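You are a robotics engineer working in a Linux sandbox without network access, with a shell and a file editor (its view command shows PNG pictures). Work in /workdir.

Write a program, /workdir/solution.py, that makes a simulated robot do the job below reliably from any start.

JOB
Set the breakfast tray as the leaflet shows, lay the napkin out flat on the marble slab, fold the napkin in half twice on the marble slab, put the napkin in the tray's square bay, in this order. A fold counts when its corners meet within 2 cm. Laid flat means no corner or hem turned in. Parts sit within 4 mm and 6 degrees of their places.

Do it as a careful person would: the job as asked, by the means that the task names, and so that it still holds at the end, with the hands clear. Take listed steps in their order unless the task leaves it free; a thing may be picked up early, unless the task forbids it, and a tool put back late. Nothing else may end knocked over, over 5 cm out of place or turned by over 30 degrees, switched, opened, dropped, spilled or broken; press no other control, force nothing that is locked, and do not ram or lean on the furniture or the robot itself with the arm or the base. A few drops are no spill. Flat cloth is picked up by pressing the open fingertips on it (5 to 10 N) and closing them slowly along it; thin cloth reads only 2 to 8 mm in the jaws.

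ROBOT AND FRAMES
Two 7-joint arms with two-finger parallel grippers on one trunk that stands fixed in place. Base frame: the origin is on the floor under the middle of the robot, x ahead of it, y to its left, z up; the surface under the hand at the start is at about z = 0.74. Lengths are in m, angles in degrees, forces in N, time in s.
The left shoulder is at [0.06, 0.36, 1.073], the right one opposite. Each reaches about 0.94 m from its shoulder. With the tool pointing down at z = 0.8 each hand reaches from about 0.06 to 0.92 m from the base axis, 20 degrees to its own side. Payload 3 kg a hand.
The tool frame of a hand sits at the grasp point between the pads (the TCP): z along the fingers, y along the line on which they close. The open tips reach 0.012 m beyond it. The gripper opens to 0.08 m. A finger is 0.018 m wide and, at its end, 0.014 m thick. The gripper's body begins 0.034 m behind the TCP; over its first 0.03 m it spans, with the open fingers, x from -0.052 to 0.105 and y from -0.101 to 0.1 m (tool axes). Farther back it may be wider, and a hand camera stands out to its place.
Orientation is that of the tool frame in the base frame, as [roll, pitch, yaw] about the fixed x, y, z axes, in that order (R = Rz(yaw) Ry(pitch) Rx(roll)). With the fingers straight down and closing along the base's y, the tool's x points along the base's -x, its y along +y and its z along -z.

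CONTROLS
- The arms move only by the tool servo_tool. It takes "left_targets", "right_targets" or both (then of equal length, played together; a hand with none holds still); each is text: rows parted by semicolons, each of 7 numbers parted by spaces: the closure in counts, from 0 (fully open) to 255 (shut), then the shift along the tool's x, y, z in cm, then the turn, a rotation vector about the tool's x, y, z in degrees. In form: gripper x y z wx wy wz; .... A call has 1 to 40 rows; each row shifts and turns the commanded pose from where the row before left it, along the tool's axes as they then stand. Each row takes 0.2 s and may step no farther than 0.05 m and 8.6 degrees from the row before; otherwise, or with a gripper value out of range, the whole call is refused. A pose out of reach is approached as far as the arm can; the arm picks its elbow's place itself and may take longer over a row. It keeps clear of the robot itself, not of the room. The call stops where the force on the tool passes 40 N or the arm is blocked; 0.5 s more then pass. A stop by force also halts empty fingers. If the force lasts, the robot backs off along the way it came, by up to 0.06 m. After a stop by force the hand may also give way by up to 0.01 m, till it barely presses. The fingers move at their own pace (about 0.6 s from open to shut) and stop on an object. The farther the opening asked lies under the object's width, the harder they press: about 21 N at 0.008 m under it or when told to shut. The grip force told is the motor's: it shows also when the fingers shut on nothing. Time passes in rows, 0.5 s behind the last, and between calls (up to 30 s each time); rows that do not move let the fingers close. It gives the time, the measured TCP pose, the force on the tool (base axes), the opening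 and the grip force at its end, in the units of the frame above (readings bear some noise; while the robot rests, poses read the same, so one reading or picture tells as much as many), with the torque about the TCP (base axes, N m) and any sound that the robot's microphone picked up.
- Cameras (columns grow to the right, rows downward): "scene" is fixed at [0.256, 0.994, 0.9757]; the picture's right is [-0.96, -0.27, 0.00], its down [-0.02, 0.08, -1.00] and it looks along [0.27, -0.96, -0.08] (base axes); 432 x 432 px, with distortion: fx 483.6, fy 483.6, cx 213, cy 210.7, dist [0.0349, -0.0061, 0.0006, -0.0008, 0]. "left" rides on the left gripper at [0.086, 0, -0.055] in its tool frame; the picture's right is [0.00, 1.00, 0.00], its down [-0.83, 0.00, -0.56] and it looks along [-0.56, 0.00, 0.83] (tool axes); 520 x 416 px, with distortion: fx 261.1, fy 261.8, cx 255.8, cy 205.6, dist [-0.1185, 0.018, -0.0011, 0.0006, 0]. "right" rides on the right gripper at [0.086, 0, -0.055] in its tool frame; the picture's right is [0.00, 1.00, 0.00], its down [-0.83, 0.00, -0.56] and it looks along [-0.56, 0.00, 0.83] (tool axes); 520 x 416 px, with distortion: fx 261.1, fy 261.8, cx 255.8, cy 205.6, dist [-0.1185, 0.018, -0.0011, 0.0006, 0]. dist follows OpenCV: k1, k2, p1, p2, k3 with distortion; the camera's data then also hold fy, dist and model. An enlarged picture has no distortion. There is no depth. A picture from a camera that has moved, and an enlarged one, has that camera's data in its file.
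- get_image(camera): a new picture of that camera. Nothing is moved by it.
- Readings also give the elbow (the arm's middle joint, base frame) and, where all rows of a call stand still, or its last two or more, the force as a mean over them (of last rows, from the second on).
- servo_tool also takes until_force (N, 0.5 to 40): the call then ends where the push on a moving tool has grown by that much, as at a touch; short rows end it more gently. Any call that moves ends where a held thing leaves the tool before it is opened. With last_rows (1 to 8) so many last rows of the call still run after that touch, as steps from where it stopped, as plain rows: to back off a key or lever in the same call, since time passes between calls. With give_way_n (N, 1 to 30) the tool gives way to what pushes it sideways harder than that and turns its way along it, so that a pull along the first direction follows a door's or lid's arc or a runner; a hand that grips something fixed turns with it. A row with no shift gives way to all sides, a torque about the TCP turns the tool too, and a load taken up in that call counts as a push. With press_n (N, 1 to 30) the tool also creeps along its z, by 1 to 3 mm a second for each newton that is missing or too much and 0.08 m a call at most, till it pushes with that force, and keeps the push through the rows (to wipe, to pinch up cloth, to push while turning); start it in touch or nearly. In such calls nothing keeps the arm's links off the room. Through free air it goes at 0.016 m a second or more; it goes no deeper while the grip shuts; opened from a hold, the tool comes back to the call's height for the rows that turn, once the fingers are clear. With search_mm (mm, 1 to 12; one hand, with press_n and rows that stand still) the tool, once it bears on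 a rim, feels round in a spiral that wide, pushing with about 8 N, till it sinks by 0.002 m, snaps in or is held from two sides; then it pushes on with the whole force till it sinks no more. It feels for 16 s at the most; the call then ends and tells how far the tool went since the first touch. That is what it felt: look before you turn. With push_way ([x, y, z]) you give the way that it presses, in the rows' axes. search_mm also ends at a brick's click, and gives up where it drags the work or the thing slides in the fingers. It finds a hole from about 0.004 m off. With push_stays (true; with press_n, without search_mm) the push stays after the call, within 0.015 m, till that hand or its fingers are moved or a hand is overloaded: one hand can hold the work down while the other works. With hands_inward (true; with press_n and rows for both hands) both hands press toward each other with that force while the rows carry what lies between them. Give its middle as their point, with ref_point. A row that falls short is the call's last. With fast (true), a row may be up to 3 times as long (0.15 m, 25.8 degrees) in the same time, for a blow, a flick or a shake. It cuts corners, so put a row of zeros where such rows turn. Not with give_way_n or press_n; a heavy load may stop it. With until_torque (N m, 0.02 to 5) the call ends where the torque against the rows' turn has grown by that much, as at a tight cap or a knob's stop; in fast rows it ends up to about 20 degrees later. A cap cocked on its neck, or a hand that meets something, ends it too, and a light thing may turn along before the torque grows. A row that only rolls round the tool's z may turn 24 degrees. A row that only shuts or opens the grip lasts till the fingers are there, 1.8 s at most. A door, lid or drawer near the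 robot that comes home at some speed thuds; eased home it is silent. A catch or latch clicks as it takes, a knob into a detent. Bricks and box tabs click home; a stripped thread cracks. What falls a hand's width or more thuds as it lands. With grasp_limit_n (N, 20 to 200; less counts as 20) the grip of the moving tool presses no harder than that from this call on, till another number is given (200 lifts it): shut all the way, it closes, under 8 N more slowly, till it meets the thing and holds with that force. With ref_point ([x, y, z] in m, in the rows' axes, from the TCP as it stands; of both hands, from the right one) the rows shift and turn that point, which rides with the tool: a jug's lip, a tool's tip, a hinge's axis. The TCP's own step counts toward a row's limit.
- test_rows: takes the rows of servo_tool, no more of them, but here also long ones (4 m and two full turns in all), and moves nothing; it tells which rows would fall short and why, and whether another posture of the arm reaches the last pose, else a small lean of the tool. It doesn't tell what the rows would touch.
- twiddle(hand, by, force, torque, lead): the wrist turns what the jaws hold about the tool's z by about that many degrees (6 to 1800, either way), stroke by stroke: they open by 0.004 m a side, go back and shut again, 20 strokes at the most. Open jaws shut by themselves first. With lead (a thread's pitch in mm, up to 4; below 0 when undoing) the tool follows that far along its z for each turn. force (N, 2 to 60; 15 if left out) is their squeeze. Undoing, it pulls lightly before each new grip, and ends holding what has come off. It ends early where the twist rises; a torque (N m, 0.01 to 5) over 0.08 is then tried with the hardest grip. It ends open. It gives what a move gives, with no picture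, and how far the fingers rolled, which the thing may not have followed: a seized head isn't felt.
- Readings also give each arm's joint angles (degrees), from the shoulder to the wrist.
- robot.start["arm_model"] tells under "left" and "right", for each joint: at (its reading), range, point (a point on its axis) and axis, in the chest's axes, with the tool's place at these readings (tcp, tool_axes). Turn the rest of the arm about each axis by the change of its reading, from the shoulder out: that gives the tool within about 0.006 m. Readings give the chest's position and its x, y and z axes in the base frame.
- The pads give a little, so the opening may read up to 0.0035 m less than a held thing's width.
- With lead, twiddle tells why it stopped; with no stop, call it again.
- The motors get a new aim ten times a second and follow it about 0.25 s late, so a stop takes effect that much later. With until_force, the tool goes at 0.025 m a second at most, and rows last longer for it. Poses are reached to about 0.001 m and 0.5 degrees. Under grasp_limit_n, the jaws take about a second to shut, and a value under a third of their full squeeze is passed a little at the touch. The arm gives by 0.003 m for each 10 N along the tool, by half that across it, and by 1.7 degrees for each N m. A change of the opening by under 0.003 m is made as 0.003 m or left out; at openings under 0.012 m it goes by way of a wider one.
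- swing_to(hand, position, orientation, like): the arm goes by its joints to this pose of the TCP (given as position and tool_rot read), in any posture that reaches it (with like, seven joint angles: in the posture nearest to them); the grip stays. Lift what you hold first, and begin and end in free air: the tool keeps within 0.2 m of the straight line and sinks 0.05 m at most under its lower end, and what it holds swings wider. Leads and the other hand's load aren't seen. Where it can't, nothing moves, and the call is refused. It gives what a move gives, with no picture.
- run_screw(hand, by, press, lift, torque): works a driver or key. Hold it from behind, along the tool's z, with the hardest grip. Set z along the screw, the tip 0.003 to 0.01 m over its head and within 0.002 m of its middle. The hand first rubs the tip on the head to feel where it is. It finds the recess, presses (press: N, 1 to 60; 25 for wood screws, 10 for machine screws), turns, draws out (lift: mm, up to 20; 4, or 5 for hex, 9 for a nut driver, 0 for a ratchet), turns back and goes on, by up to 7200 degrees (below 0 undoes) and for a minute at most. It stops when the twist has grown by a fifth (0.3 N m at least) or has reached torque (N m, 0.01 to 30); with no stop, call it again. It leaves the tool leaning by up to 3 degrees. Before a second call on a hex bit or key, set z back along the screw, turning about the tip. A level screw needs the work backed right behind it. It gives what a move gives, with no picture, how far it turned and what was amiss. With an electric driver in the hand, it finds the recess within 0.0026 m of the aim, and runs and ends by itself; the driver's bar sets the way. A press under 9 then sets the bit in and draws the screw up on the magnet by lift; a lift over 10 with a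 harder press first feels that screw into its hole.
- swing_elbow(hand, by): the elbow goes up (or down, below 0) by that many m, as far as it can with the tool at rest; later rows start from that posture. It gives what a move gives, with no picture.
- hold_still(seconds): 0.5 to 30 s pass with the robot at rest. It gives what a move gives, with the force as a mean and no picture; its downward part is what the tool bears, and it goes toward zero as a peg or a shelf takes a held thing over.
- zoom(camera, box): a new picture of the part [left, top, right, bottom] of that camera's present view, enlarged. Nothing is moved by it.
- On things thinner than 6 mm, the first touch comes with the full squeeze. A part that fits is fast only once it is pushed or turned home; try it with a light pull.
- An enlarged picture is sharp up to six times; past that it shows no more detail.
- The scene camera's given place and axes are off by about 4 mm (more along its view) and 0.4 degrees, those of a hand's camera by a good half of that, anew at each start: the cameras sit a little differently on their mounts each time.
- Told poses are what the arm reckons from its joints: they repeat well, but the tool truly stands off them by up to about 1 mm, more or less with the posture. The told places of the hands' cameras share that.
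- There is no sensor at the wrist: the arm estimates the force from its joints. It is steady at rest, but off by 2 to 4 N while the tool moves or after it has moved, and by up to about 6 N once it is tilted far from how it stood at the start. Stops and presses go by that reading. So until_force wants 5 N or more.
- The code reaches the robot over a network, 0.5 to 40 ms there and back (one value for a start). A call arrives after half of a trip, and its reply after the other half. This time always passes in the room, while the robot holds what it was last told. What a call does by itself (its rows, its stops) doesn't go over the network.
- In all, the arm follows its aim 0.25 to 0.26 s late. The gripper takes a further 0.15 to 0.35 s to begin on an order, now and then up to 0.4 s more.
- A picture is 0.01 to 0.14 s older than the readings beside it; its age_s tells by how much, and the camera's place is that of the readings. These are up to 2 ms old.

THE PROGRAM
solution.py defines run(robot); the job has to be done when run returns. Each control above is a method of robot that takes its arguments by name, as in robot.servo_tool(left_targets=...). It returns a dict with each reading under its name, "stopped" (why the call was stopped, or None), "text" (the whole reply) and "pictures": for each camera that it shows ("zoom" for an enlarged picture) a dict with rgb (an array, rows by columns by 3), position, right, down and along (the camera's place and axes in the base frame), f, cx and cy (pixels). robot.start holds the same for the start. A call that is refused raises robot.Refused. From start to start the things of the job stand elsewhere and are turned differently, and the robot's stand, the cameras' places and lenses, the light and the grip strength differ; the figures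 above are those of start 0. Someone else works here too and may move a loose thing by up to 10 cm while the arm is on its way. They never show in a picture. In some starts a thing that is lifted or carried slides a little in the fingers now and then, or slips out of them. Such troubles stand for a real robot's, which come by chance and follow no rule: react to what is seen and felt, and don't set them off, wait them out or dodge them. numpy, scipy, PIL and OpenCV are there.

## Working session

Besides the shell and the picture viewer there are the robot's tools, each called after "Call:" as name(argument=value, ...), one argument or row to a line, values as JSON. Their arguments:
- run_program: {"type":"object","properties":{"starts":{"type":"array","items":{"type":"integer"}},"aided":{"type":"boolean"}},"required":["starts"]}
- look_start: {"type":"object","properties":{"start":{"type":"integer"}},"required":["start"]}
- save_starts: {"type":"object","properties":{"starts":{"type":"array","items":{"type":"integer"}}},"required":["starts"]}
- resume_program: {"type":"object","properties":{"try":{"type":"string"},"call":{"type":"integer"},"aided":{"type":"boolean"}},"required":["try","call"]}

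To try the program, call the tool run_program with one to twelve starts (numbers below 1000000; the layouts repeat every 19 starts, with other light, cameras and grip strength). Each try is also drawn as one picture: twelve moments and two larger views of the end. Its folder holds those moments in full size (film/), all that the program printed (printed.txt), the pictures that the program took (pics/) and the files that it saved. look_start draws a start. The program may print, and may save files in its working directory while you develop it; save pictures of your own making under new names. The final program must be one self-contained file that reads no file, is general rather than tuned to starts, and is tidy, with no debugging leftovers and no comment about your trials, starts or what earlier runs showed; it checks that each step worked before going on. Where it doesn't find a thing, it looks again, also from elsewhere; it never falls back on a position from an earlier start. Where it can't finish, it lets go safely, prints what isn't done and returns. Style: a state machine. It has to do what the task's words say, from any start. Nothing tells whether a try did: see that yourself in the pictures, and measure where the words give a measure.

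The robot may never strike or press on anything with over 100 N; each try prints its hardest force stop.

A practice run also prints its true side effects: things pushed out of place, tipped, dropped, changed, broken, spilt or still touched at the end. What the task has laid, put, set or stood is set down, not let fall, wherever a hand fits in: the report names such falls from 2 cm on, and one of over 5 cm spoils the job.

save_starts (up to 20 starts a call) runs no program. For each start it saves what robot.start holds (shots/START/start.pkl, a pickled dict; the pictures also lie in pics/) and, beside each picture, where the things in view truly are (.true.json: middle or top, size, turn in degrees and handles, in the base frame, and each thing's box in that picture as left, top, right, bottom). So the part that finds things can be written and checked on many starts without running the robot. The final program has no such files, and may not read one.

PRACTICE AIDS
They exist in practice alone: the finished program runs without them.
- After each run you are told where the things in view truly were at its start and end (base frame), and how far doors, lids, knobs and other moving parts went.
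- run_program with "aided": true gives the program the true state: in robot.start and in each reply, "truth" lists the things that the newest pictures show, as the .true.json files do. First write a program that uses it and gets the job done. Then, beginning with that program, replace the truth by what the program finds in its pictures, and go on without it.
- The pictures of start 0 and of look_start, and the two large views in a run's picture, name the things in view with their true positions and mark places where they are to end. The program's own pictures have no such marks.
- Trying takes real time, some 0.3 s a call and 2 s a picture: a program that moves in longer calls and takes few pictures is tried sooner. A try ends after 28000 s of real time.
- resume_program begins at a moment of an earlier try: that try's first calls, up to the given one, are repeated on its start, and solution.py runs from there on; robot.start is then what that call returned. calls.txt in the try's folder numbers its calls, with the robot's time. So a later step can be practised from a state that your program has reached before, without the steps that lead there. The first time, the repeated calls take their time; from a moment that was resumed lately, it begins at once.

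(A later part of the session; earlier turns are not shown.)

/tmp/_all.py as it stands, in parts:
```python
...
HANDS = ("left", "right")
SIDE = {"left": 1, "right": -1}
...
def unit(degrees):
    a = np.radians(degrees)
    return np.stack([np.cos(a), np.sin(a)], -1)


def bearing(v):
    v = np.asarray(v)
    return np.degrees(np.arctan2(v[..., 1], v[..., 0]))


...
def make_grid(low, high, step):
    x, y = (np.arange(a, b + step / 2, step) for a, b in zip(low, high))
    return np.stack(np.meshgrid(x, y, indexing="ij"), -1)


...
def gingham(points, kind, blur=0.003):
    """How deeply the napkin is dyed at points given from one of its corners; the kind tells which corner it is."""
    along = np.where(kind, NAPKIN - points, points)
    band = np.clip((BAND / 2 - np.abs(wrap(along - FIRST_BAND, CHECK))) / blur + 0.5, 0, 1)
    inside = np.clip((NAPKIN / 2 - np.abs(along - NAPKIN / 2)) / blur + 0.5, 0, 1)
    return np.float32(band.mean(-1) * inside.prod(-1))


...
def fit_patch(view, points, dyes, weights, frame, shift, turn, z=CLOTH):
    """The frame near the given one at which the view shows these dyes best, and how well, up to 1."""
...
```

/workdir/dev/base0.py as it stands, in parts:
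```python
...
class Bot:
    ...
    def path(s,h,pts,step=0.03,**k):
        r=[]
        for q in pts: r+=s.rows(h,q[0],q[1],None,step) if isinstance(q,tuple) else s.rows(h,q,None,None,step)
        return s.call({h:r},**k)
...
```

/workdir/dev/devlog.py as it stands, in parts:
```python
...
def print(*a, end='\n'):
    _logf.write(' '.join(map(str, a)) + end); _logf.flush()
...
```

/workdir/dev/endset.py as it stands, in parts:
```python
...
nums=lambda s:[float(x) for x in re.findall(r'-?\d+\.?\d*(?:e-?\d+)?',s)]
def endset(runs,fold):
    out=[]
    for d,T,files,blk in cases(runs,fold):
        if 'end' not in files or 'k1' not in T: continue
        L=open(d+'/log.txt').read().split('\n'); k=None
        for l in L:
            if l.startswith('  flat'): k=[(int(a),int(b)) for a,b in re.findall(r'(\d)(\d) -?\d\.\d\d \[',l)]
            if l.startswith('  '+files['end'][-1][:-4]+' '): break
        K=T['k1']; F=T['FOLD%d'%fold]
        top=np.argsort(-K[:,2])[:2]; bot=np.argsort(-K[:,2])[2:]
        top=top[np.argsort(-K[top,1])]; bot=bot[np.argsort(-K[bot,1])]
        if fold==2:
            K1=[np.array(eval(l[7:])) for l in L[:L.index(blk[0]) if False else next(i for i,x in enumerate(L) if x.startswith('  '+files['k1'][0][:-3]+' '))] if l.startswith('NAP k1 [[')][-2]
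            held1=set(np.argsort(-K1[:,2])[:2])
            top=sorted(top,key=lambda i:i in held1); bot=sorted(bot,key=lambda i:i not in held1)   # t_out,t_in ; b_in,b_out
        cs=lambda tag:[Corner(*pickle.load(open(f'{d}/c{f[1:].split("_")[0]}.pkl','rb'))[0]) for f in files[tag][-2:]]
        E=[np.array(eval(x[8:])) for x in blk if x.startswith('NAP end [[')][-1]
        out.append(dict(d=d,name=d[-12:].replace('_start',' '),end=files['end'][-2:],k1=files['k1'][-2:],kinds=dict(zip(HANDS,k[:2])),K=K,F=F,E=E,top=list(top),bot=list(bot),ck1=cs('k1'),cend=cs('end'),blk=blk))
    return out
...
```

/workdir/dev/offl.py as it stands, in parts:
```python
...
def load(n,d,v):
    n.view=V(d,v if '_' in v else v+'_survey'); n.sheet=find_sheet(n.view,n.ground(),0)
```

View /workdir/view/a.png

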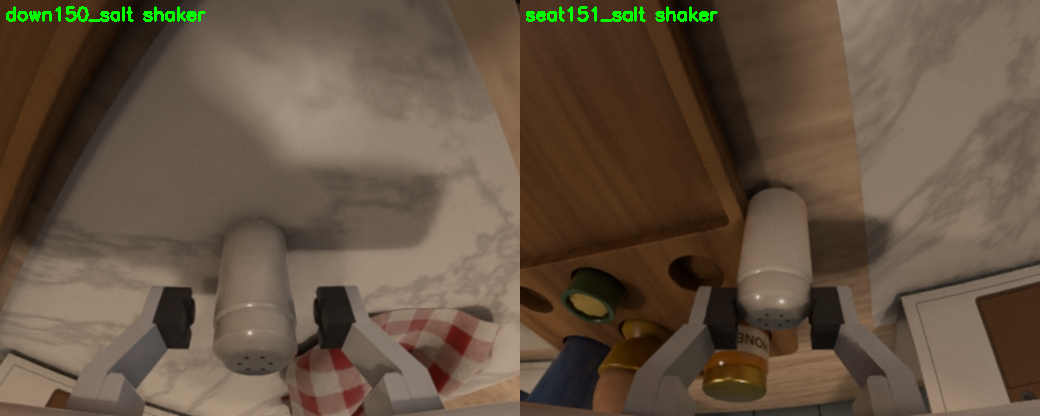

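```bash
cd /workdir && python3 - <<'EOF'
s=open('dev/endset.py').read()
s=s.replace("np.array(eval(x[8:]))","arr(x)").replace("np.array(eval(l[7:]))","arr(l)").replace("def endset","def arr(l): return np.array(eval(re.search(r'\\[\\[.*\\]\\]',l)[0]))\ndef endset")
open('dev/endset.py','w').write(s)
EOF
python3 dev/endset.py 4 1 059_start30[2-5] 059_start309 059_start311
```

```text
(no output)
```

View /workdir/view/a.png

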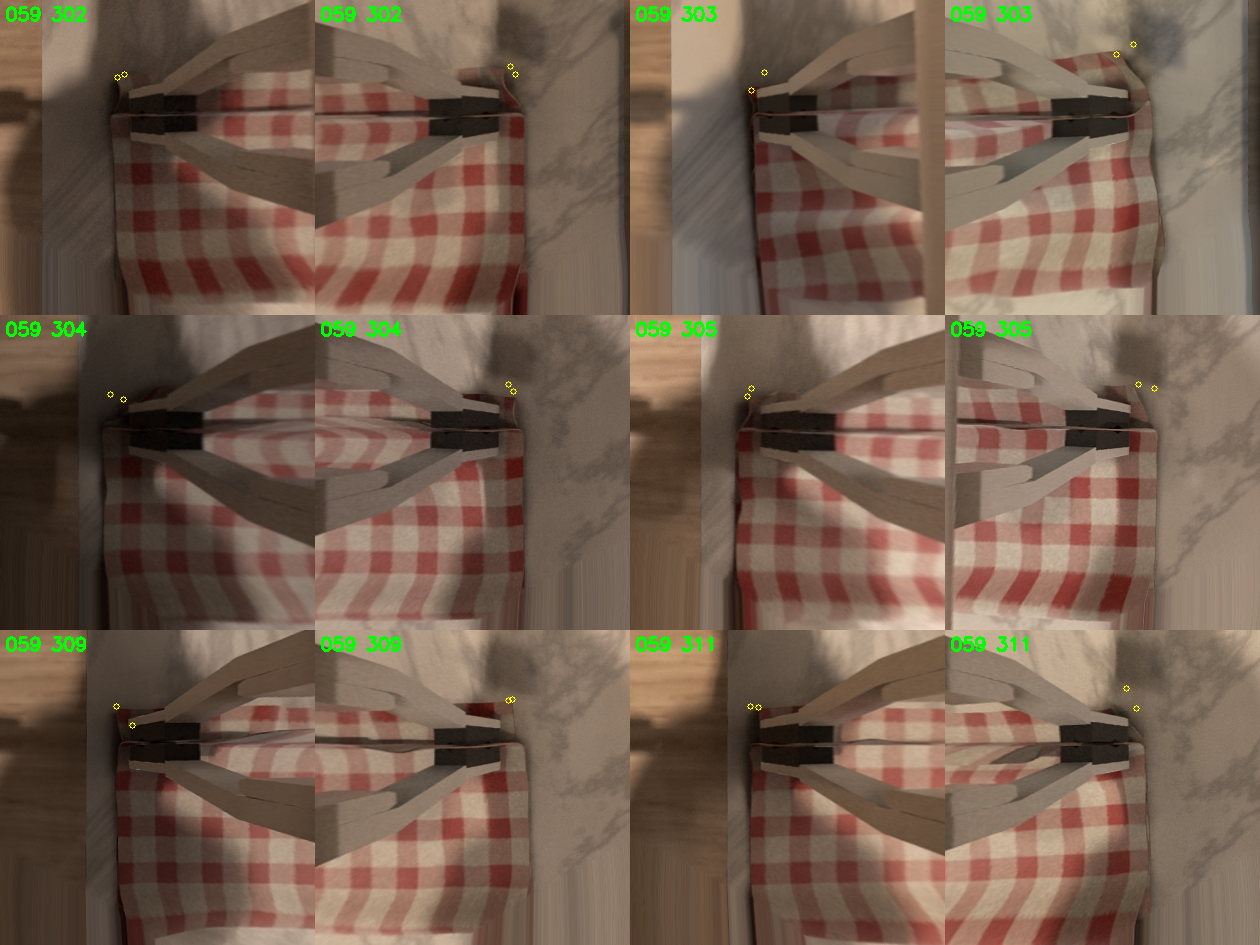

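```bash
cd /workdir && cat > dev/t_land.py <<'EOF'
import sys; sys.path.insert(0,'/workdir/dev')
from endset import *
fold=int(sys.argv[1]); R=endset(sys.argv[2:],fold)
pickle.dump(R,open('/workdir/dev/end%d.pkl'%fold,'wb')); print(len(R))
EOF
python3 dev/t_land.py 1 056 057 058 059; python3 dev/t_land.py 2 054 056 057 058 059
cat > dev/t_land1.py <<'EOF'
import sys; sys.path.insert(0,'/workdir/dev')
from endset import *
R=pickle.load(open('/workdir/dev/end1.pkl','rb'))
def landing(v,hand,kind,heading,z,lo,hi,wide=.075):
    guess=np.append(v.tool[:2]+.028*unit(heading)+SIDE[hand]*.01*unit(heading+90),heading+(180 if hand=='left' else 90))
    pts=make_grid((lo,.003),(hi,wide),.003).reshape(-1,2)
    if hand=='right': pts=pts[:,::-1]
    return fit_patch(v,pts,gingham(pts,kind),np.ones(len(pts)),guess,.0155,5,z)
res={}
for r in R:
    for s,hand in enumerate(HANDS):
        v=V(r['d'],r['end'][s]); heading=bearing(r['ck1'][0].frame[:2]-r['ck1'][1].frame[:2])-90
        t,b=r['top'][s],r['bot'][s]
        for key in ((.746,.05,.11),(.75,.05,.11),(.748,.045,.085),(.748,.07,.12)):
            f,sc=landing(v,hand,r['kinds'][hand][::-1],heading,*key)
            res.setdefault(key,[]).append([s,*(r['F'][t,:2]-f[:2])*1000,sc,*(r['F'][t,:2]-v.tool[:2])*1000,*(r['F'][b,:2]-r['ck1'][s].frame[:2])*1000,*(r['F'][b,:2]-r['cend'][s].frame[:2])*1000,*(r['F'][t,:2]-r['F'][b,:2])*1000,*(f[:2]-r['cend'][s].frame[:2])*1000,*(f[:2]-r['ck1'][s].frame[:2])*1000])
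np.set_printoptions(precision=1,suppress=True,linewidth=200)
for key,a in res.items():
    a=np.array(a); print(key,'cols: top-pred xy, score, top-tool xy, bot-k1 xy, bot-end xy, gap xy, pred-end xy, pred-k1 xy')
    for s in (0,1):
        b=a[a[:,0]==s,1:]; print(' mean',b.mean(0)); print(' sd  ',b.std(0)); print(' mad ',1.48*np.median(np.abs(b-np.median(b,0)),0), 'resid sd',(b[:,9:11]-b[:,11:13]).std(0),(b[:,9:11]-b[:,13:15]).std(0))
pickle.dump(res,open('/tmp/l1.pkl','wb'))
EOF
python3 dev/t_land1.py
```

```text
49
(0.746, 0.05, 0.11) cols: top-pred xy, score, top-tool xy, bot-k1 xy, bot-end xy, gap xy, pred-end xy, pred-k1 xy
 mean [-1.8 -8.4  0.6 26.6  8.3  0.9 -0.1 -1.7 -6.   1.1  2.8  1.2  5.1  3.8 11.1]
 sd   [4.6 5.  0.1 4.2 5.3 4.3 3.3 3.8 5.2 6.  5.9 4.3 5.7 2.6 5. ]
 mad  [2.4 3.8 0.1 1.8 5.2 4.4 2.8 3.  5.3 4.4 5.9 3.1 3.8 2.8 4.5] resid sd [5.8 7.4] [6.5 6.4]
 mean [ 0.6  6.2  0.6 29.3 -7.7  2.3 -2.5  0.2  3.1  2.6 -0.   2.2 -3.1  4.2 -8.7]
 sd   [5.6 5.3 0.1 4.5 7.  6.4 4.2 5.9 4.5 7.3 5.4 7.  5.1 3.8 5.1]
 mad  [1.9 4.  0.1 2.7 6.7 4.5 3.3 5.4 4.7 5.9 4.4 4.8 4.7 3.2 4.6] resid sd [7.7 7.2] [7.6 6.5]
(0.75, 0.05, 0.11) cols: top-pred xy, score, top-tool xy, bot-k1 xy, bot-end xy, gap xy, pred-end xy, pred-k1 xy
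 mean [-4.8  5.8  0.5 26.6  8.3  0.9 -0.1 -1.7 -6.   1.1  2.8  4.2 -9.1  6.7 -3.1]
 sd   [ 4.6 11.7  0.1  4.2  5.3  4.3  3.3  3.8  5.2  6.   5.9  3.8 11.9  2.5 11.6]
 mad  [2.3 7.7 0.1 1.8 5.2 4.4 2.8 3.  5.3 4.4 5.9 3.4 9.3 2.3 6.6] resid sd [ 5.6 12.5] [ 6.6 11.9]
 mean [-2.   6.2  0.5 29.3 -7.7  2.3 -2.5  0.2  3.1  2.6 -0.   4.8 -3.1  6.8 -8.7]
 sd   [ 5.9 10.5  0.1  4.5  7.   6.4  4.2  5.9  4.5  7.3  5.4  8.5 11.2  4.4 11.3]
 mad  [2.1 6.6 0.1 2.7 6.7 4.5 3.3 5.4 4.7 5.9 4.4 4.4 6.6 2.8 6.5] resid sd [ 8.4 11.8] [ 7.1 11.6]
(0.748, 0.045, 0.085) cols: top-pred xy, score, top-tool xy, bot-k1 xy, bot-end xy, gap xy, pred-end xy, pred-k1 xy
 mean [-1.9 -5.6  0.6 26.6  8.3  0.9 -0.1 -1.7 -6.   1.1  2.8  1.3  2.3  3.9  8.3]
 sd   [ 4.7 11.2  0.1  4.2  5.3  4.3  3.3  3.8  5.2  6.   5.9  4.  10.6  2.5 11.4]
 mad  [2.1 5.5 0.1 1.8 5.2 4.4 2.8 3.  5.3 4.4 5.9 3.7 3.6 2.8 6.7] resid sd [ 5.7 11.8] [ 6.6 12.2]
 mean [-0.3  7.2  0.6 29.3 -7.7  2.3 -2.5  0.2  3.1  2.6 -0.   3.1 -4.1  5.2 -9.7]
 sd   [4.1 5.2 0.1 4.5 7.  6.4 4.2 5.9 4.5 7.3 5.4 4.8 6.5 3.2 6.7]
 mad  [2.9 3.4 0.1 2.7 6.7 4.5 3.3 5.4 4.7 5.9 4.4 3.8 5.3 2.2 5.3] resid sd [7.  7.5] [8.3 7.1]
(0.748, 0.07, 0.12) cols: top-pred xy, score, top-tool xy, bot-k1 xy, bot-end xy, gap xy, pred-end xy, pred-k1 xy
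 mean [-4.1 -4.9  0.6 26.6  8.3  0.9 -0.1 -1.7 -6.   1.1  2.8  3.5  1.6  6.1  7.6]
 sd   [ 4.5 12.6  0.1  4.2  5.3  4.3  3.3  3.8  5.2  6.   5.9  4.1 11.6  2.5 11.9]
 mad  [2.6 7.8 0.2 1.8 5.2 4.4 2.8 3.  5.3 4.4 5.9 3.2 5.5 2.8 6.3] resid sd [ 5.6 12.9] [ 6.5 12.9]
 mean [ -2.2   7.7   0.6  29.3  -7.7   2.3  -2.5   0.2   3.1   2.6  -0.    5.   -4.6   7.1 -10.2]
 sd   [4.5 5.8 0.1 4.5 7.  6.4 4.2 5.9 4.5 7.3 5.4 5.1 7.3 3.7 8. ]
 mad  [3.5 5.5 0.1 2.7 6.7 4.5 3.3 5.4 4.7 5.9 4.4 4.5 5.9 2.9 5.9] resid sd [7.3 7.4] [8.5 7.5]Traceback (most recent call last):
  File "/workdir/dev/t_land.py", line 3, in <module>
    fold=int(sys.argv[1]); R=endset(sys.argv[2:],fold)
                             ~~~~~~^^^^^^^^^^^^^^^^^^^
  File "/workdir/dev/endset.py", line 22, in endset
    out.append(dict(d=d,name=d[-12:].replace('_start',' '),end=files['end'][-2:],k1=files['k1'][-2:],kinds=dict(zip(HANDS,k[:2])),K=K,F=F,E=E,top=list(top),bot=list(bot),ck1=cs('k1'),cend=cs('end'),blk=blk))
                                                                                                                                                                                            ~~^^^^^^^
  File "/workdir/dev/endset.py", line 20, in <lambda>
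    cs=lambda tag:[Corner(*pickle.load(open(f'{d}/c{f[1:].split("_")[0]}.pkl','rb'))[0]) for f in files[tag][-2:]]
                           ~~~~~~~~~~~~~~~~~~~~~~~~~~~~~~~~~~~~~~~~~~~~~~~~~~~~~~~~~^^^
IndexError: list index out of range
```

```bash
cd /workdir && cat > dev/t_in.py <<'EOF'
import sys; sys.path.insert(0,'/workdir/dev')
from endset import *
R=pickle.load(open('/workdir/dev/end%s.pkl'%sys.argv[1],'rb'))
for r in R:
    rows={}; tag=None
    for x in r['blk']:
        if x.startswith('NAP '): tag=x.split()[1]
        if x.startswith('  intool'):
            vs=[np.array(nums(m)) for m in re.findall(r'\[(.*?)\]',x)]
            rows[tag,x.split()[1]]=(float(x.split()[2]),vs)
        if x.startswith('  taut'): ta=nums(x)
    f=lambda k:'|'.join('%3.0f %3.0f %3.0f'%tuple(v) for v in rows[k][1][:int(sys.argv[1])]) if k in rows and rows[k][1] else '    --     '
    g=[(r['F'][t]-r['F'][b])[:2]*1000 for t,b in zip(r['top'],r['bot'])]
    print(r['name'],'out%4.1f w%3.0f'%((ta[1]-ta[0])*1000,ta[2]*1000),' || '.join('%.1f '%(rows['shut',h][0]*1000)+' > '.join(f((t,h)) for t in ('shut','taut','end'))+' gap%3.0f %3.0f'%tuple(g[s]) for s,h in enumerate(HANDS)))
EOF
python3 dev/t_in.py 1
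```

```text
056 190 out 5.7 w321 1.6  15   0  -2 >  15  -0  -2 >  15  -0  -2 gap  1   9 || 1.9  11  -1  -9 >  12  -0  -9 >  11  -0 -10 gap-10  -2
056 194 out 6.2 w321 1.8  17   1  -3 >  18  -0  -3 >  17   0  -4 gap  4   1 || 2.0  11  -0 -10 >  10   0 -10 >  10   1 -10 gap -6  -9
056 194 out 7.5 w322 2.0  22   1  -5 >  22   0  -6 >  22   0  -6 gap -3  15 || 1.8   1  -0  -8 >   1  -0  -8 >   8 -10  14 gap 18  11
056 195 out 8.2 w321 1.8   6  -1  -5 >   5  -1  -4 >   5  -0  -4 gap  3  -2 || 1.8  14   1  -6 >  13   1  -6 >  13   1  -6 gap -4  -2
056 196 out 8.7 w320 1.8  15   0  -6 >  14  -0  -6 >  14  -1  -5 gap -3   9 || 1.8   3  -0 -14 >   2   0 -14 >   2   0 -13 gap  3   0
056 196 out11.2 w323 1.8  14   0  -1 >  14  -0  -1 >  -3  28  22 gap  2   5 || 1.6  -6   0 -11 >  -7  -0 -11 >  -6   0 -11 gap  9   4
056 197 out 6.6 w316 1.7  11  -0  -4 >  11  -0  -4 >  11  -0  -4 gap  7  -2 || 1.9  16  -0  -7 >  16  -0  -8 >  16  -0  -8 gap -2  -1
056 198 out 7.8 w321 1.9  11   0  -8 >  11  -1  -8 >  11   0  -7 gap  0   8 || 1.9   5   0 -12 >   5   0 -12 >   4  -0 -12 gap  0   2
056 201 out 9.6 w323 1.8  13  -0  -6 >  14  -0  -6 >   1  23  20 gap  1  11 || 2.0   4   0 -12 >   5  -0 -12 >   4   0 -12 gap 17   6
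056 201 out 5.8 w316 1.8  19  -0  -4 >  19   0  -4 >  12  27  15 gap -3   7 || 1.8  12  -0  -2 >  12  -0  -2 >   6 -20  23 gap  5   5
056 202 out 5.7 w324 1.6   4   0  -6 >   4   0  -5 >   8  22  20 gap  4  -8 || 1.8  15  -0   9 >  16   0   9 >   4 -34  13 gap-10 -10
056 204 out 7.2 w318 1.6  15  -0  -3 >  14   0  -4 >  15  -1  -4 gap  3   3 || 1.6  13   0  -6 >  12   0  -7 >  12   0  -6 gap  7   1
056 206 out 7.5 w320 1.7  11  -0  -7 >  10  -0  -6 >  11  -0  -6 gap  7  -1 || 1.7  14  -0  -3 >  14   0  -4 >  14  -0  -3 gap  6   1
056 208 out 6.4 w324 1.8   1   1  -0 >   2   0  -0 >   1  20  19 gap  3  -3 || 2.2  16   0  20 >  15   0  20 >   7 -21  11 gap-17  -3
057 190 out 5.2 w325 1.6   6   0   5 >   6  -0   5 >   5  20  19 gap  2  -3 || 1.6  11   0  -8 >  11  -0  -8 >  10 -19  11 gap  4   1
057 192 out 8.3 w320 1.8   5   1  -9 >   5   0  -9 >   5   1  -8 gap  5  -1 || 2.0  15   0  -4 >  15  -0  -3 >   4 -29  17 gap -2  -2
057 195 out 7.6 w324 1.8   4  -1 -12 >   3  -0 -12 >   4  21  22 gap  9  -2 || 1.8  14  -0  -8 >  14   1  -8 >  14   1  -7 gap  7  -4
057 196 out 5.4 w321 1.6  15  -0  -3 >  15  -1  -3 >  14   0  -3 gap  0   2 || 1.6  13  -0  -7 >  12   0  -6 >  12   0  -6 gap  1  -1
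057 198 out 7.0 w317 1.9  16  -1  -3 >  17  -1  -2 >  16  -0  -2 gap -4  11 || 1.9  11   0  -7 >  11  -0  -7 >  11   0  -6 gap  9   3
057 201 out 5.7 w323 1.8  19   0  -2 >  18  -0  -2 >  18  -0  -2 gap 11   1 || 1.8  12  -0  -6 >  12  -1  -7 >   6 -18  18 gap 12   1
057 202 out 6.3 w316 1.6  12  -0  -7 >  12  -0  -7 >  12  -0  -7 gap -1   1 || 1.6  14   0  -8 >  14  -0  -8 >  14   0  -8 gap  1  -5
057 203 out 9.1 w325 2.3  13  -0  13 >  12  -0  12 >  13  -0  13 gap-19  15 || 1.9   3   1 -13 >   3  -0 -13 >  -1 -19  18 gap 14   1
057 203 out 6.4 w321 2.1  -1   0   3 >  -1   0   4 >   3  31  13 gap-14  -2 || 2.3   8   1  -2 >   8  -0  -2 >   8  -0  -2 gap  9   0
057 205 out13.0 w322 1.6   5  -0 -12 >   6  -0 -12 >  -2  24  23 gap  3   5 || 2.0   9   0 -14 >   9   0 -14 >   8   0 -14 gap 16   2
057 206 out 5.5 w319 1.7  13   0  -2 >  13  -0  -2 >  13  -0  -1 gap  8   1 || 1.7  14   0  -9 >  14  -0  -9 >  14   0  -9 gap  5   2
057 207 out13.0 w320 10.2  10  -3  -8 >  13  -2  -2 >  13  -2  -3 gap -2  12 || 2.0   7  -1 -15 >   7  -0 -15 >   3 -27  23 gap  7   8
057 208 out 6.2 w320 1.8  10   0  -4 >  10   1  -4 >  10   0  -5 gap  6  -5 || 1.8  17  -1  -4 >  17  -0  -4 >  17  -1  -4 gap  2 -11
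058 190 out 4.9 w318 1.9  18   0  -3 >  18  -0  -2 >  18   0  -3 gap 12   8 || 1.9   9  -0 -11 >   8  -0 -11 >   7 -19  17 gap 11   0
058 191 out 4.5 w321 1.8  11  -0  -3 >  12  -0  -2 >  12  -0  -3 gap -1   2 || 1.8  14  -0  -8 >  14   1  -8 >  14  -0  -8 gap  0  -1
058 194 out 6.7 w321 1.8  15   1  -7 >  15  -1  -7 >  15   0  -7 gap  5   1 || 1.8  14  -0  -5 >  14  -0  -5 >  14  -0  -4 gap -5 -13
058 195 out 9.3 w319 1.8   6  -0  -8 >   5  -1  -7 >   5  -0  -8 gap -3   5 || 1.8  17   0  -5 >  17   1  -5 >  17   1  -4 gap  0   1
058 196 out 6.8 w320 1.8  15  -0  -4 >  15  -0  -4 >  15  -1  -4 gap  1   5 || 1.8   7  -0 -12 >   7  -0 -12 >   6  -0 -13 gap  0   1
058 200 out 5.1 w320 1.8  16  -0  -4 >  17   0  -3 >  16  -1  -4 gap  4   5 || 1.8  14   0  -9 >  14   0  -8 >  14   1  -8 gap  5   1
058 201 out10.1 w321 2.2  -3   0  -5 >  -3  -0  -5 >   7  33  17 gap -7  -4 || 2.0   8  -0  -8 >   8  -1  -8 >   8   0  -8 gap  5   7
058 203 out 9.4 w325 1.7  12   0  -3 >  12  -0  -2 >  12  -0  -3 gap -5   6 || 1.9   8  -0 -12 >   7   0 -11 >   1 -23  18 gap  8   5
058 205 out 8.5 w321 2.0  11  -0  -9 >  10   0  -9 >  11   0  -8 gap  6  10 || 2.0  10   0 -10 >  10   0 -11 >  10  -0 -10 gap -1  -2
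058 207 out 7.6 w316 1.8  11   0 -10 >  10   0 -10 >  11   1 -10 gap  3   0 || 1.8  16   0  -8 >  16  -0  -8 >  15  -1  -8 gap -2  -5
058 208 out13.0 w323 2.0  14   1  -6 >  15   1  -6 >   0  27  23 gap  2   3 || 2.2  -8  -1   4 >  -8  -1   4 >  -0 -20  20 gap -1   8
059 300 out 7.5 w319 1.9  18   0  -6 >  18  -0  -5 >  18   0  -5 gap -3   7 || 1.9   5   0 -10 >   5   0 -10 >   5   1 -10 gap  3   0
059 301 out 6.3 w320 1.6  15  -0   1 >  16   0   1 >  16  -0   1 gap  1   5 || 1.8  12  -0 -10 >  12   0  -9 >  12  -0 -10 gap  1   0
059 302 out 7.5 w322 1.9  11   0  -3 >  10   0  -3 >   7  26  19 gap  2  -5 || 1.8  12  -0  -3 >  11   0  -3 >  11   0  -3 gap -6  -4
059 303 out13.0 w317 1.9   8  -0  -9 >   8  -0  -9 >   2  18  24 gap 12  -9 || 1.9  -6  -0  -5 >  -6   0  -4 >  -7   0  -4 gap -7  12
059 304 out 5.8 w319 2.2  17  -0  -2 >  17  -0  -2 >  17  -0  -2 gap  3   9 || 1.9  12   0  -7 >  12  -1  -7 >   8 -24  21 gap  5   3
059 305 out 5.0 w321 1.8  11   0  -4 >  10  -0  -4 >  10  -0  -4 gap  6  -3 || 1.8  16   0  -7 >  16   1  -7 >  16   0  -8 gap -3 -11
059 306 out 9.0 w317 1.7  13  -1  -6 >  12  -0  -5 >  13  -0  -5 gap -2   2 || 2.0  11   0  -9 >  11   0  -8 >  11   0  -7 gap -1   0
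059 308 out 6.1 w321 1.8  16  -1  -0 >  16  -0  -0 >  16   0  -0 gap  3   3 || 1.8  13   0  -6 >  13  -0  -6 >  13   0  -6 gap -7  -8
059 309 out 7.6 w320 2.2   1   0   6 >   2   0   6 >   7  26  19 gap-13 -11 || 1.8  12  -0 -11 >  12   0 -11 >   4 -32  21 gap  1  -3
059 310 out 8.8 w319 1.9  13   0  -8 >  12  -0  -8 >  13   0  -8 gap -3   5 || 1.9   7  -0 -10 >   7   0 -11 >   8  -0 -10 gap  5   4
059 311 out11.7 w324 1.9   8  -1  -9 >   7   0  -8 >  -2  25  20 gap  1   5 || 1.9  -5  -0 -13 >  -4  -0 -13 >   0 -21   9 gap 14   7
```

```bash
cd /workdir && cat > dev/t_z.py <<'EOF'
import sys; sys.path.insert(0,'/workdir/dev')
from endset import *
R=pickle.load(open('/workdir/dev/end1.pkl','rb'))
for r in R:
    L=open(r['d']+'/log.txt').read().split('\n'); i=next(i for i,x in enumerate(L) if x.startswith('  '+r['k1'][0][:-3]+' '))
    hist=[x.split()[1][:2] for x in L[:i] if x.startswith('== ') and x.split()[1] in('SPREAD','HANG_OUT','SMOOTH','TURN')]
    sp=[j for j,x in enumerate(L[:i]) if x.startswith('== SPREAD')][-1]
    w=[(x.split()[1][0],nums(L[j+1])[0]*1000) for j,x in enumerate(L[:i]) if j>sp and x.startswith('  PINCH')]
    o=[]
    for s in (0,1):
        t,b=r['top'][s],r['bot'][s]; F,K=r['F'],r['K']
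        o.append('gap%3.0f %3.0f zt%3.0f zb%3.0f>%3.0f  nominal-b%3.0f %3.0f sc %.2f'%(*(F[t]-F[b])[:2]*1000,(F[t,2]-.74)*1000,(K[b,2]-.74)*1000,(F[b,2]-.74)*1000,*(r['ck1'][s].frame[:2]-F[b,:2])*1000,r['ck1'][s].score))
    print(r['name'],' || '.join(o),''.join(h[0] if h!='SM' else 'm' for h in hist),' '.join('%s%.1f'%x for x in w))
EOF
python3 dev/t_z.py
```

```text
056 190 gap  1   9 zt  8 zb  5>  1  nominal-b  2   0 sc 0.83 || gap-10  -2 zt  7 zb  7>  4  nominal-b-14   9 sc 0.86 SmmSmmSmmSm r1.9
056 194 gap  4   1 zt 14 zb  6>  3  nominal-b -1  -4 sc 0.84 || gap -6  -9 zt  9 zb 14> 13  nominal-b-10  -4 sc 0.84 Sm r2.4 l2.2
056 194 gap -3  15 zt  9 zb  6>  5  nominal-b -8  -0 sc 0.84 || gap 18  11 zt 12 zb 12>  9  nominal-b 12   7 sc 0.83 SmSSSSSSm l2.0 r1.8
056 195 gap  3  -2 zt 15 zb 11> 10  nominal-b  1   0 sc 0.82 || gap -4  -2 zt  6 zb  2>  3  nominal-b-10   9 sc 0.84 SSSSSmm r2.4 l2.1
056 196 gap -3   9 zt  9 zb 13>  8  nominal-b -6   2 sc 0.85 || gap  3   0 zt 13 zb 10> 10  nominal-b  1  -1 sc 0.84 Sm r1.6 l2.0
056 196 gap  2   5 zt  8 zb  6>  1  nominal-b -4   1 sc 0.83 || gap  9   4 zt  3 zb 10>  6  nominal-b  3   6 sc 0.85 SmSSm l1.6 r1.8
056 197 gap  7  -2 zt  8 zb 11>  4  nominal-b  4  -8 sc 0.83 || gap -2  -1 zt  3 zb  5>  1  nominal-b -9   8 sc 0.82 Sm r1.9 l1.9
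056 198 gap  0   8 zt 12 zb 12>  9  nominal-b -0   4 sc 0.84 || gap  0   2 zt  7 zb 10>  7  nominal-b -5  -1 sc 0.83 Sm r1.7 l1.9
056 201 gap  1  11 zt 12 zb  1>  1  nominal-b -4  -2 sc 0.82 || gap 17   6 zt  9 zb 12>  9  nominal-b 11   1 sc 0.81 SSm r2.0 l1.8
056 201 gap -3   7 zt  8 zb  4>  5  nominal-b -5   0 sc 0.82 || gap  5   5 zt  7 zb  1>  1  nominal-b -5  -1 sc 0.83 SSmSSSHm l2.0 r1.5
056 202 gap  4  -8 zt 11 zb  9>  8  nominal-b -1  -3 sc 0.82 || gap-10 -10 zt  7 zb 12> 10  nominal-b-13   3 sc 0.84 SmmHSm l1.4 r1.8
056 204 gap  3   3 zt  9 zb 12>  7  nominal-b -6  -1 sc 0.84 || gap  7   1 zt  5 zb  4>  3  nominal-b -4   7 sc 0.84 Sm l1.6 r1.6
056 206 gap  7  -1 zt 10 zb  6>  2  nominal-b  5  -3 sc 0.84 || gap  6   1 zt  2 zb  6>  1  nominal-b -2   5 sc 0.84 Sm l2.0 r1.7
056 208 gap  3  -3 zt 10 zb  8>  6  nominal-b -4  -1 sc 0.81 || gap-17  -3 zt 18 zb 14> 11  nominal-b -4   9 sc 0.82 SHSm l1.8 r2.0
057 190 gap  2  -3 zt  9 zb  7>  5  nominal-b -1   4 sc 0.82 || gap  4   1 zt 10 zb 13>  8  nominal-b -1   3 sc 0.83 SSm l1.6 r1.9
057 192 gap  5  -1 zt 13 zb  5>  4  nominal-b  1  -3 sc 0.85 || gap -2  -2 zt  4 zb  5>  4  nominal-b -5   1 sc 0.85 SSSm r1.8 l2.0
057 195 gap  9  -2 zt  5 zb  2>  2  nominal-b  3   1 sc 0.83 || gap  7  -4 zt 12 zb 13>  8  nominal-b  2   6 sc 0.85 STSTSTSSTSm l1.8 r2.1
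057 196 gap  0   2 zt  8 zb  9>  6  nominal-b -3   1 sc 0.84 || gap  1  -1 zt 10 zb 10>  8  nominal-b -4  -0 sc 0.84 Sm r1.6 l1.6
057 198 gap -4  11 zt 10 zb 14>  8  nominal-b-10   7 sc 0.84 || gap  9   3 zt 14 zb 11>  9  nominal-b  4  -0 sc 0.83 Sm r1.9 l1.9
057 201 gap 11   1 zt  8 zb  1>  2  nominal-b  4  -1 sc 0.83 || gap 12   1 zt  5 zb  8>  4  nominal-b  3   3 sc 0.82 SmTSm r1.8 l1.8
057 202 gap -1   1 zt  7 zb  9>  7  nominal-b -6   3 sc 0.83 || gap  1  -5 zt  2 zb  1>  1  nominal-b -7   3 sc 0.85 SmmHm r2.1 l1.6
057 203 gap-19  15 zt 13 zb  3>  5  nominal-b -2   7 sc 0.82 || gap 14   1 zt  4 zb  5>  2  nominal-b  4  -3 sc 0.82 STSm l2.1 r1.5
057 203 gap-14  -2 zt  6 zb  9>  9  nominal-b -9   1 sc 0.84 || gap  9   0 zt 18 zb  5>  3  nominal-b  5  -3 sc 0.82 STSmSSSSSmm r2.3 l1.7
057 205 gap  3   5 zt  1 zb  1>  1  nominal-b -3   0 sc 0.83 || gap 16   2 zt 11 zb  5>  1  nominal-b 10   3 sc 0.83 SSTSm l1.6 r2.0
057 206 gap  8   1 zt  9 zb  5>  1  nominal-b  3  -1 sc 0.84 || gap  5   2 zt  2 zb  5>  1  nominal-b -1   9 sc 0.83 Sm l2.0 r1.7
057 207 gap -2  12 zt 23 zb  8>  1  nominal-b -2   9 sc 0.82 || gap  7   8 zt  4 zb  1>  1  nominal-b -3  -2 sc 0.83 SSm r1.8 l2.2
057 208 gap  6  -5 zt  7 zb 13>  8  nominal-b -1   0 sc 0.83 || gap  2 -11 zt  9 zb 14>  7  nominal-b -3  -0 sc 0.83 SmmHm r2.2 l2.0
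058 190 gap 12   8 zt 14 zb  6>  1  nominal-b  9  -2 sc 0.82 || gap 11   0 zt  7 zb  8>  4  nominal-b  7   7 sc 0.81 SSmmHm l1.9 r1.9
058 191 gap -1   2 zt  2 zb  3>  1  nominal-b -4   3 sc 0.83 || gap  0  -1 zt  8 zb 10>  7  nominal-b -3   3 sc 0.85 Sm l1.8 r1.8
058 194 gap  5   1 zt 15 zb  6>  1  nominal-b  5  -3 sc 0.84 || gap -5 -13 zt  8 zb 21> 10  nominal-b-10  -1 sc 0.84 Sm r2.4 l2.0
058 195 gap -3   5 zt  8 zb 13>  8  nominal-b -2  -4 sc 0.83 || gap  0   1 zt 15 zb  5>  1  nominal-b  0  18 sc 0.81 SSSSmm r2.7 l1.2
058 196 gap  1   5 zt  8 zb 11>  5  nominal-b -0   1 sc 0.84 || gap  0   1 zt 10 zb 10>  9  nominal-b -0   0 sc 0.84 Sm r1.8 l1.6
058 200 gap  4   5 zt 10 zb 12>  7  nominal-b -1   2 sc 0.83 || gap  5   1 zt  9 zb 15>  7  nominal-b -3   9 sc 0.84 Sm r1.8 l2.2
058 201 gap -7  -4 zt  7 zb  5>  5  nominal-b -6  -2 sc 0.85 || gap  5   7 zt 12 zb  1>  1  nominal-b -0   2 sc 0.86 SmTmHm r1.5 l1.8
058 203 gap -5   6 zt 12 zb  5>  5  nominal-b -5  -1 sc 0.81 || gap  8   5 zt  2 zb  5>  3  nominal-b  4   0 sc 0.83 STHmmSm r1.7 l1.7
058 205 gap  6  10 zt 12 zb  1>  1  nominal-b  7   3 sc 0.84 || gap -1  -2 zt  2 zb  1>  1  nominal-b -4   1 sc 0.85 SHm r1.6 l2.0
058 207 gap  3   0 zt  8 zb  8>  2  nominal-b  5  -7 sc 0.84 || gap -2  -5 zt  1 zb  2>  1  nominal-b -8   3 sc 0.85 Sm r2.2 l2.0
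058 208 gap  2   3 zt  1 zb  1>  1  nominal-b -2  -2 sc 0.84 || gap -1   8 zt  2 zb  3>  1  nominal-b  2   2 sc 0.81 SSSSSSm l2.2 r1.5
059 300 gap -3   7 zt 10 zb  5>  2  nominal-b -3  -4 sc 0.84 || gap  3   0 zt  3 zb  1>  1  nominal-b -1  -1 sc 0.84 SHm r1.7 l2.0
059 301 gap  1   5 zt  9 zb  6>  2  nominal-b  1   1 sc 0.83 || gap  1   0 zt 11 zb 11> 10  nominal-b -1   2 sc 0.85 Sm l2.1 r1.6
059 302 gap  2  -5 zt 10 zb  4>  1  nominal-b -1  -1 sc 0.84 || gap -6  -4 zt  9 zb  6>  5  nominal-b -8   2 sc 0.84 SSHmmSm l1.6 r1.9
059 303 gap 12  -9 zt 12 zb  1>  1  nominal-b  8   3 sc 0.81 || gap -7  12 zt  4 zb  7>  6  nominal-b-22  -1 sc 0.83 SSSSHm l2.6 r1.9
059 304 gap  3   9 zt 16 zb  5>  1  nominal-b  4   6 sc 0.81 || gap  5   3 zt  4 zb  4>  2  nominal-b -1  -0 sc 0.83 SSmmHm r1.9 l1.9
059 305 gap  6  -3 zt 11 zb  6>  3  nominal-b  2   0 sc 0.84 || gap -3 -11 zt  9 zb  9>  7  nominal-b -5  -3 sc 0.85 Sm l2.1 r1.8
059 306 gap -2   2 zt  1 zb  7>  1  nominal-b -1  -0 sc 0.83 || gap -1   0 zt  5 zb  5>  3  nominal-b -3   0 sc 0.84 Sm r2.0 l1.7
059 308 gap  3   3 zt 14 zb  5>  2  nominal-b -1   1 sc 0.83 || gap -7  -8 zt  6 zb 20> 10  nominal-b-12   0 sc 0.86 Sm r2.4 l1.8
059 309 gap-13 -11 zt 11 zb  5>  1  nominal-b  0  -4 sc 0.82 || gap  1  -3 zt  4 zb  1>  1  nominal-b -2   1 sc 0.84 SSSHHm r2.2 l1.8
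059 310 gap -3   5 zt  7 zb  9>  7  nominal-b -3  -2 sc 0.84 || gap  5   4 zt  7 zb 10>  6  nominal-b  0  -1 sc 0.84 Sm r1.9 l1.9
059 311 gap  1   5 zt 12 zb  2>  1  nominal-b -2   1 sc 0.82 || gap 14   7 zt  5 zb 18>  9  nominal-b  4   3 sc 0.82 SSmmHmmSm l1.9 r1.9
```

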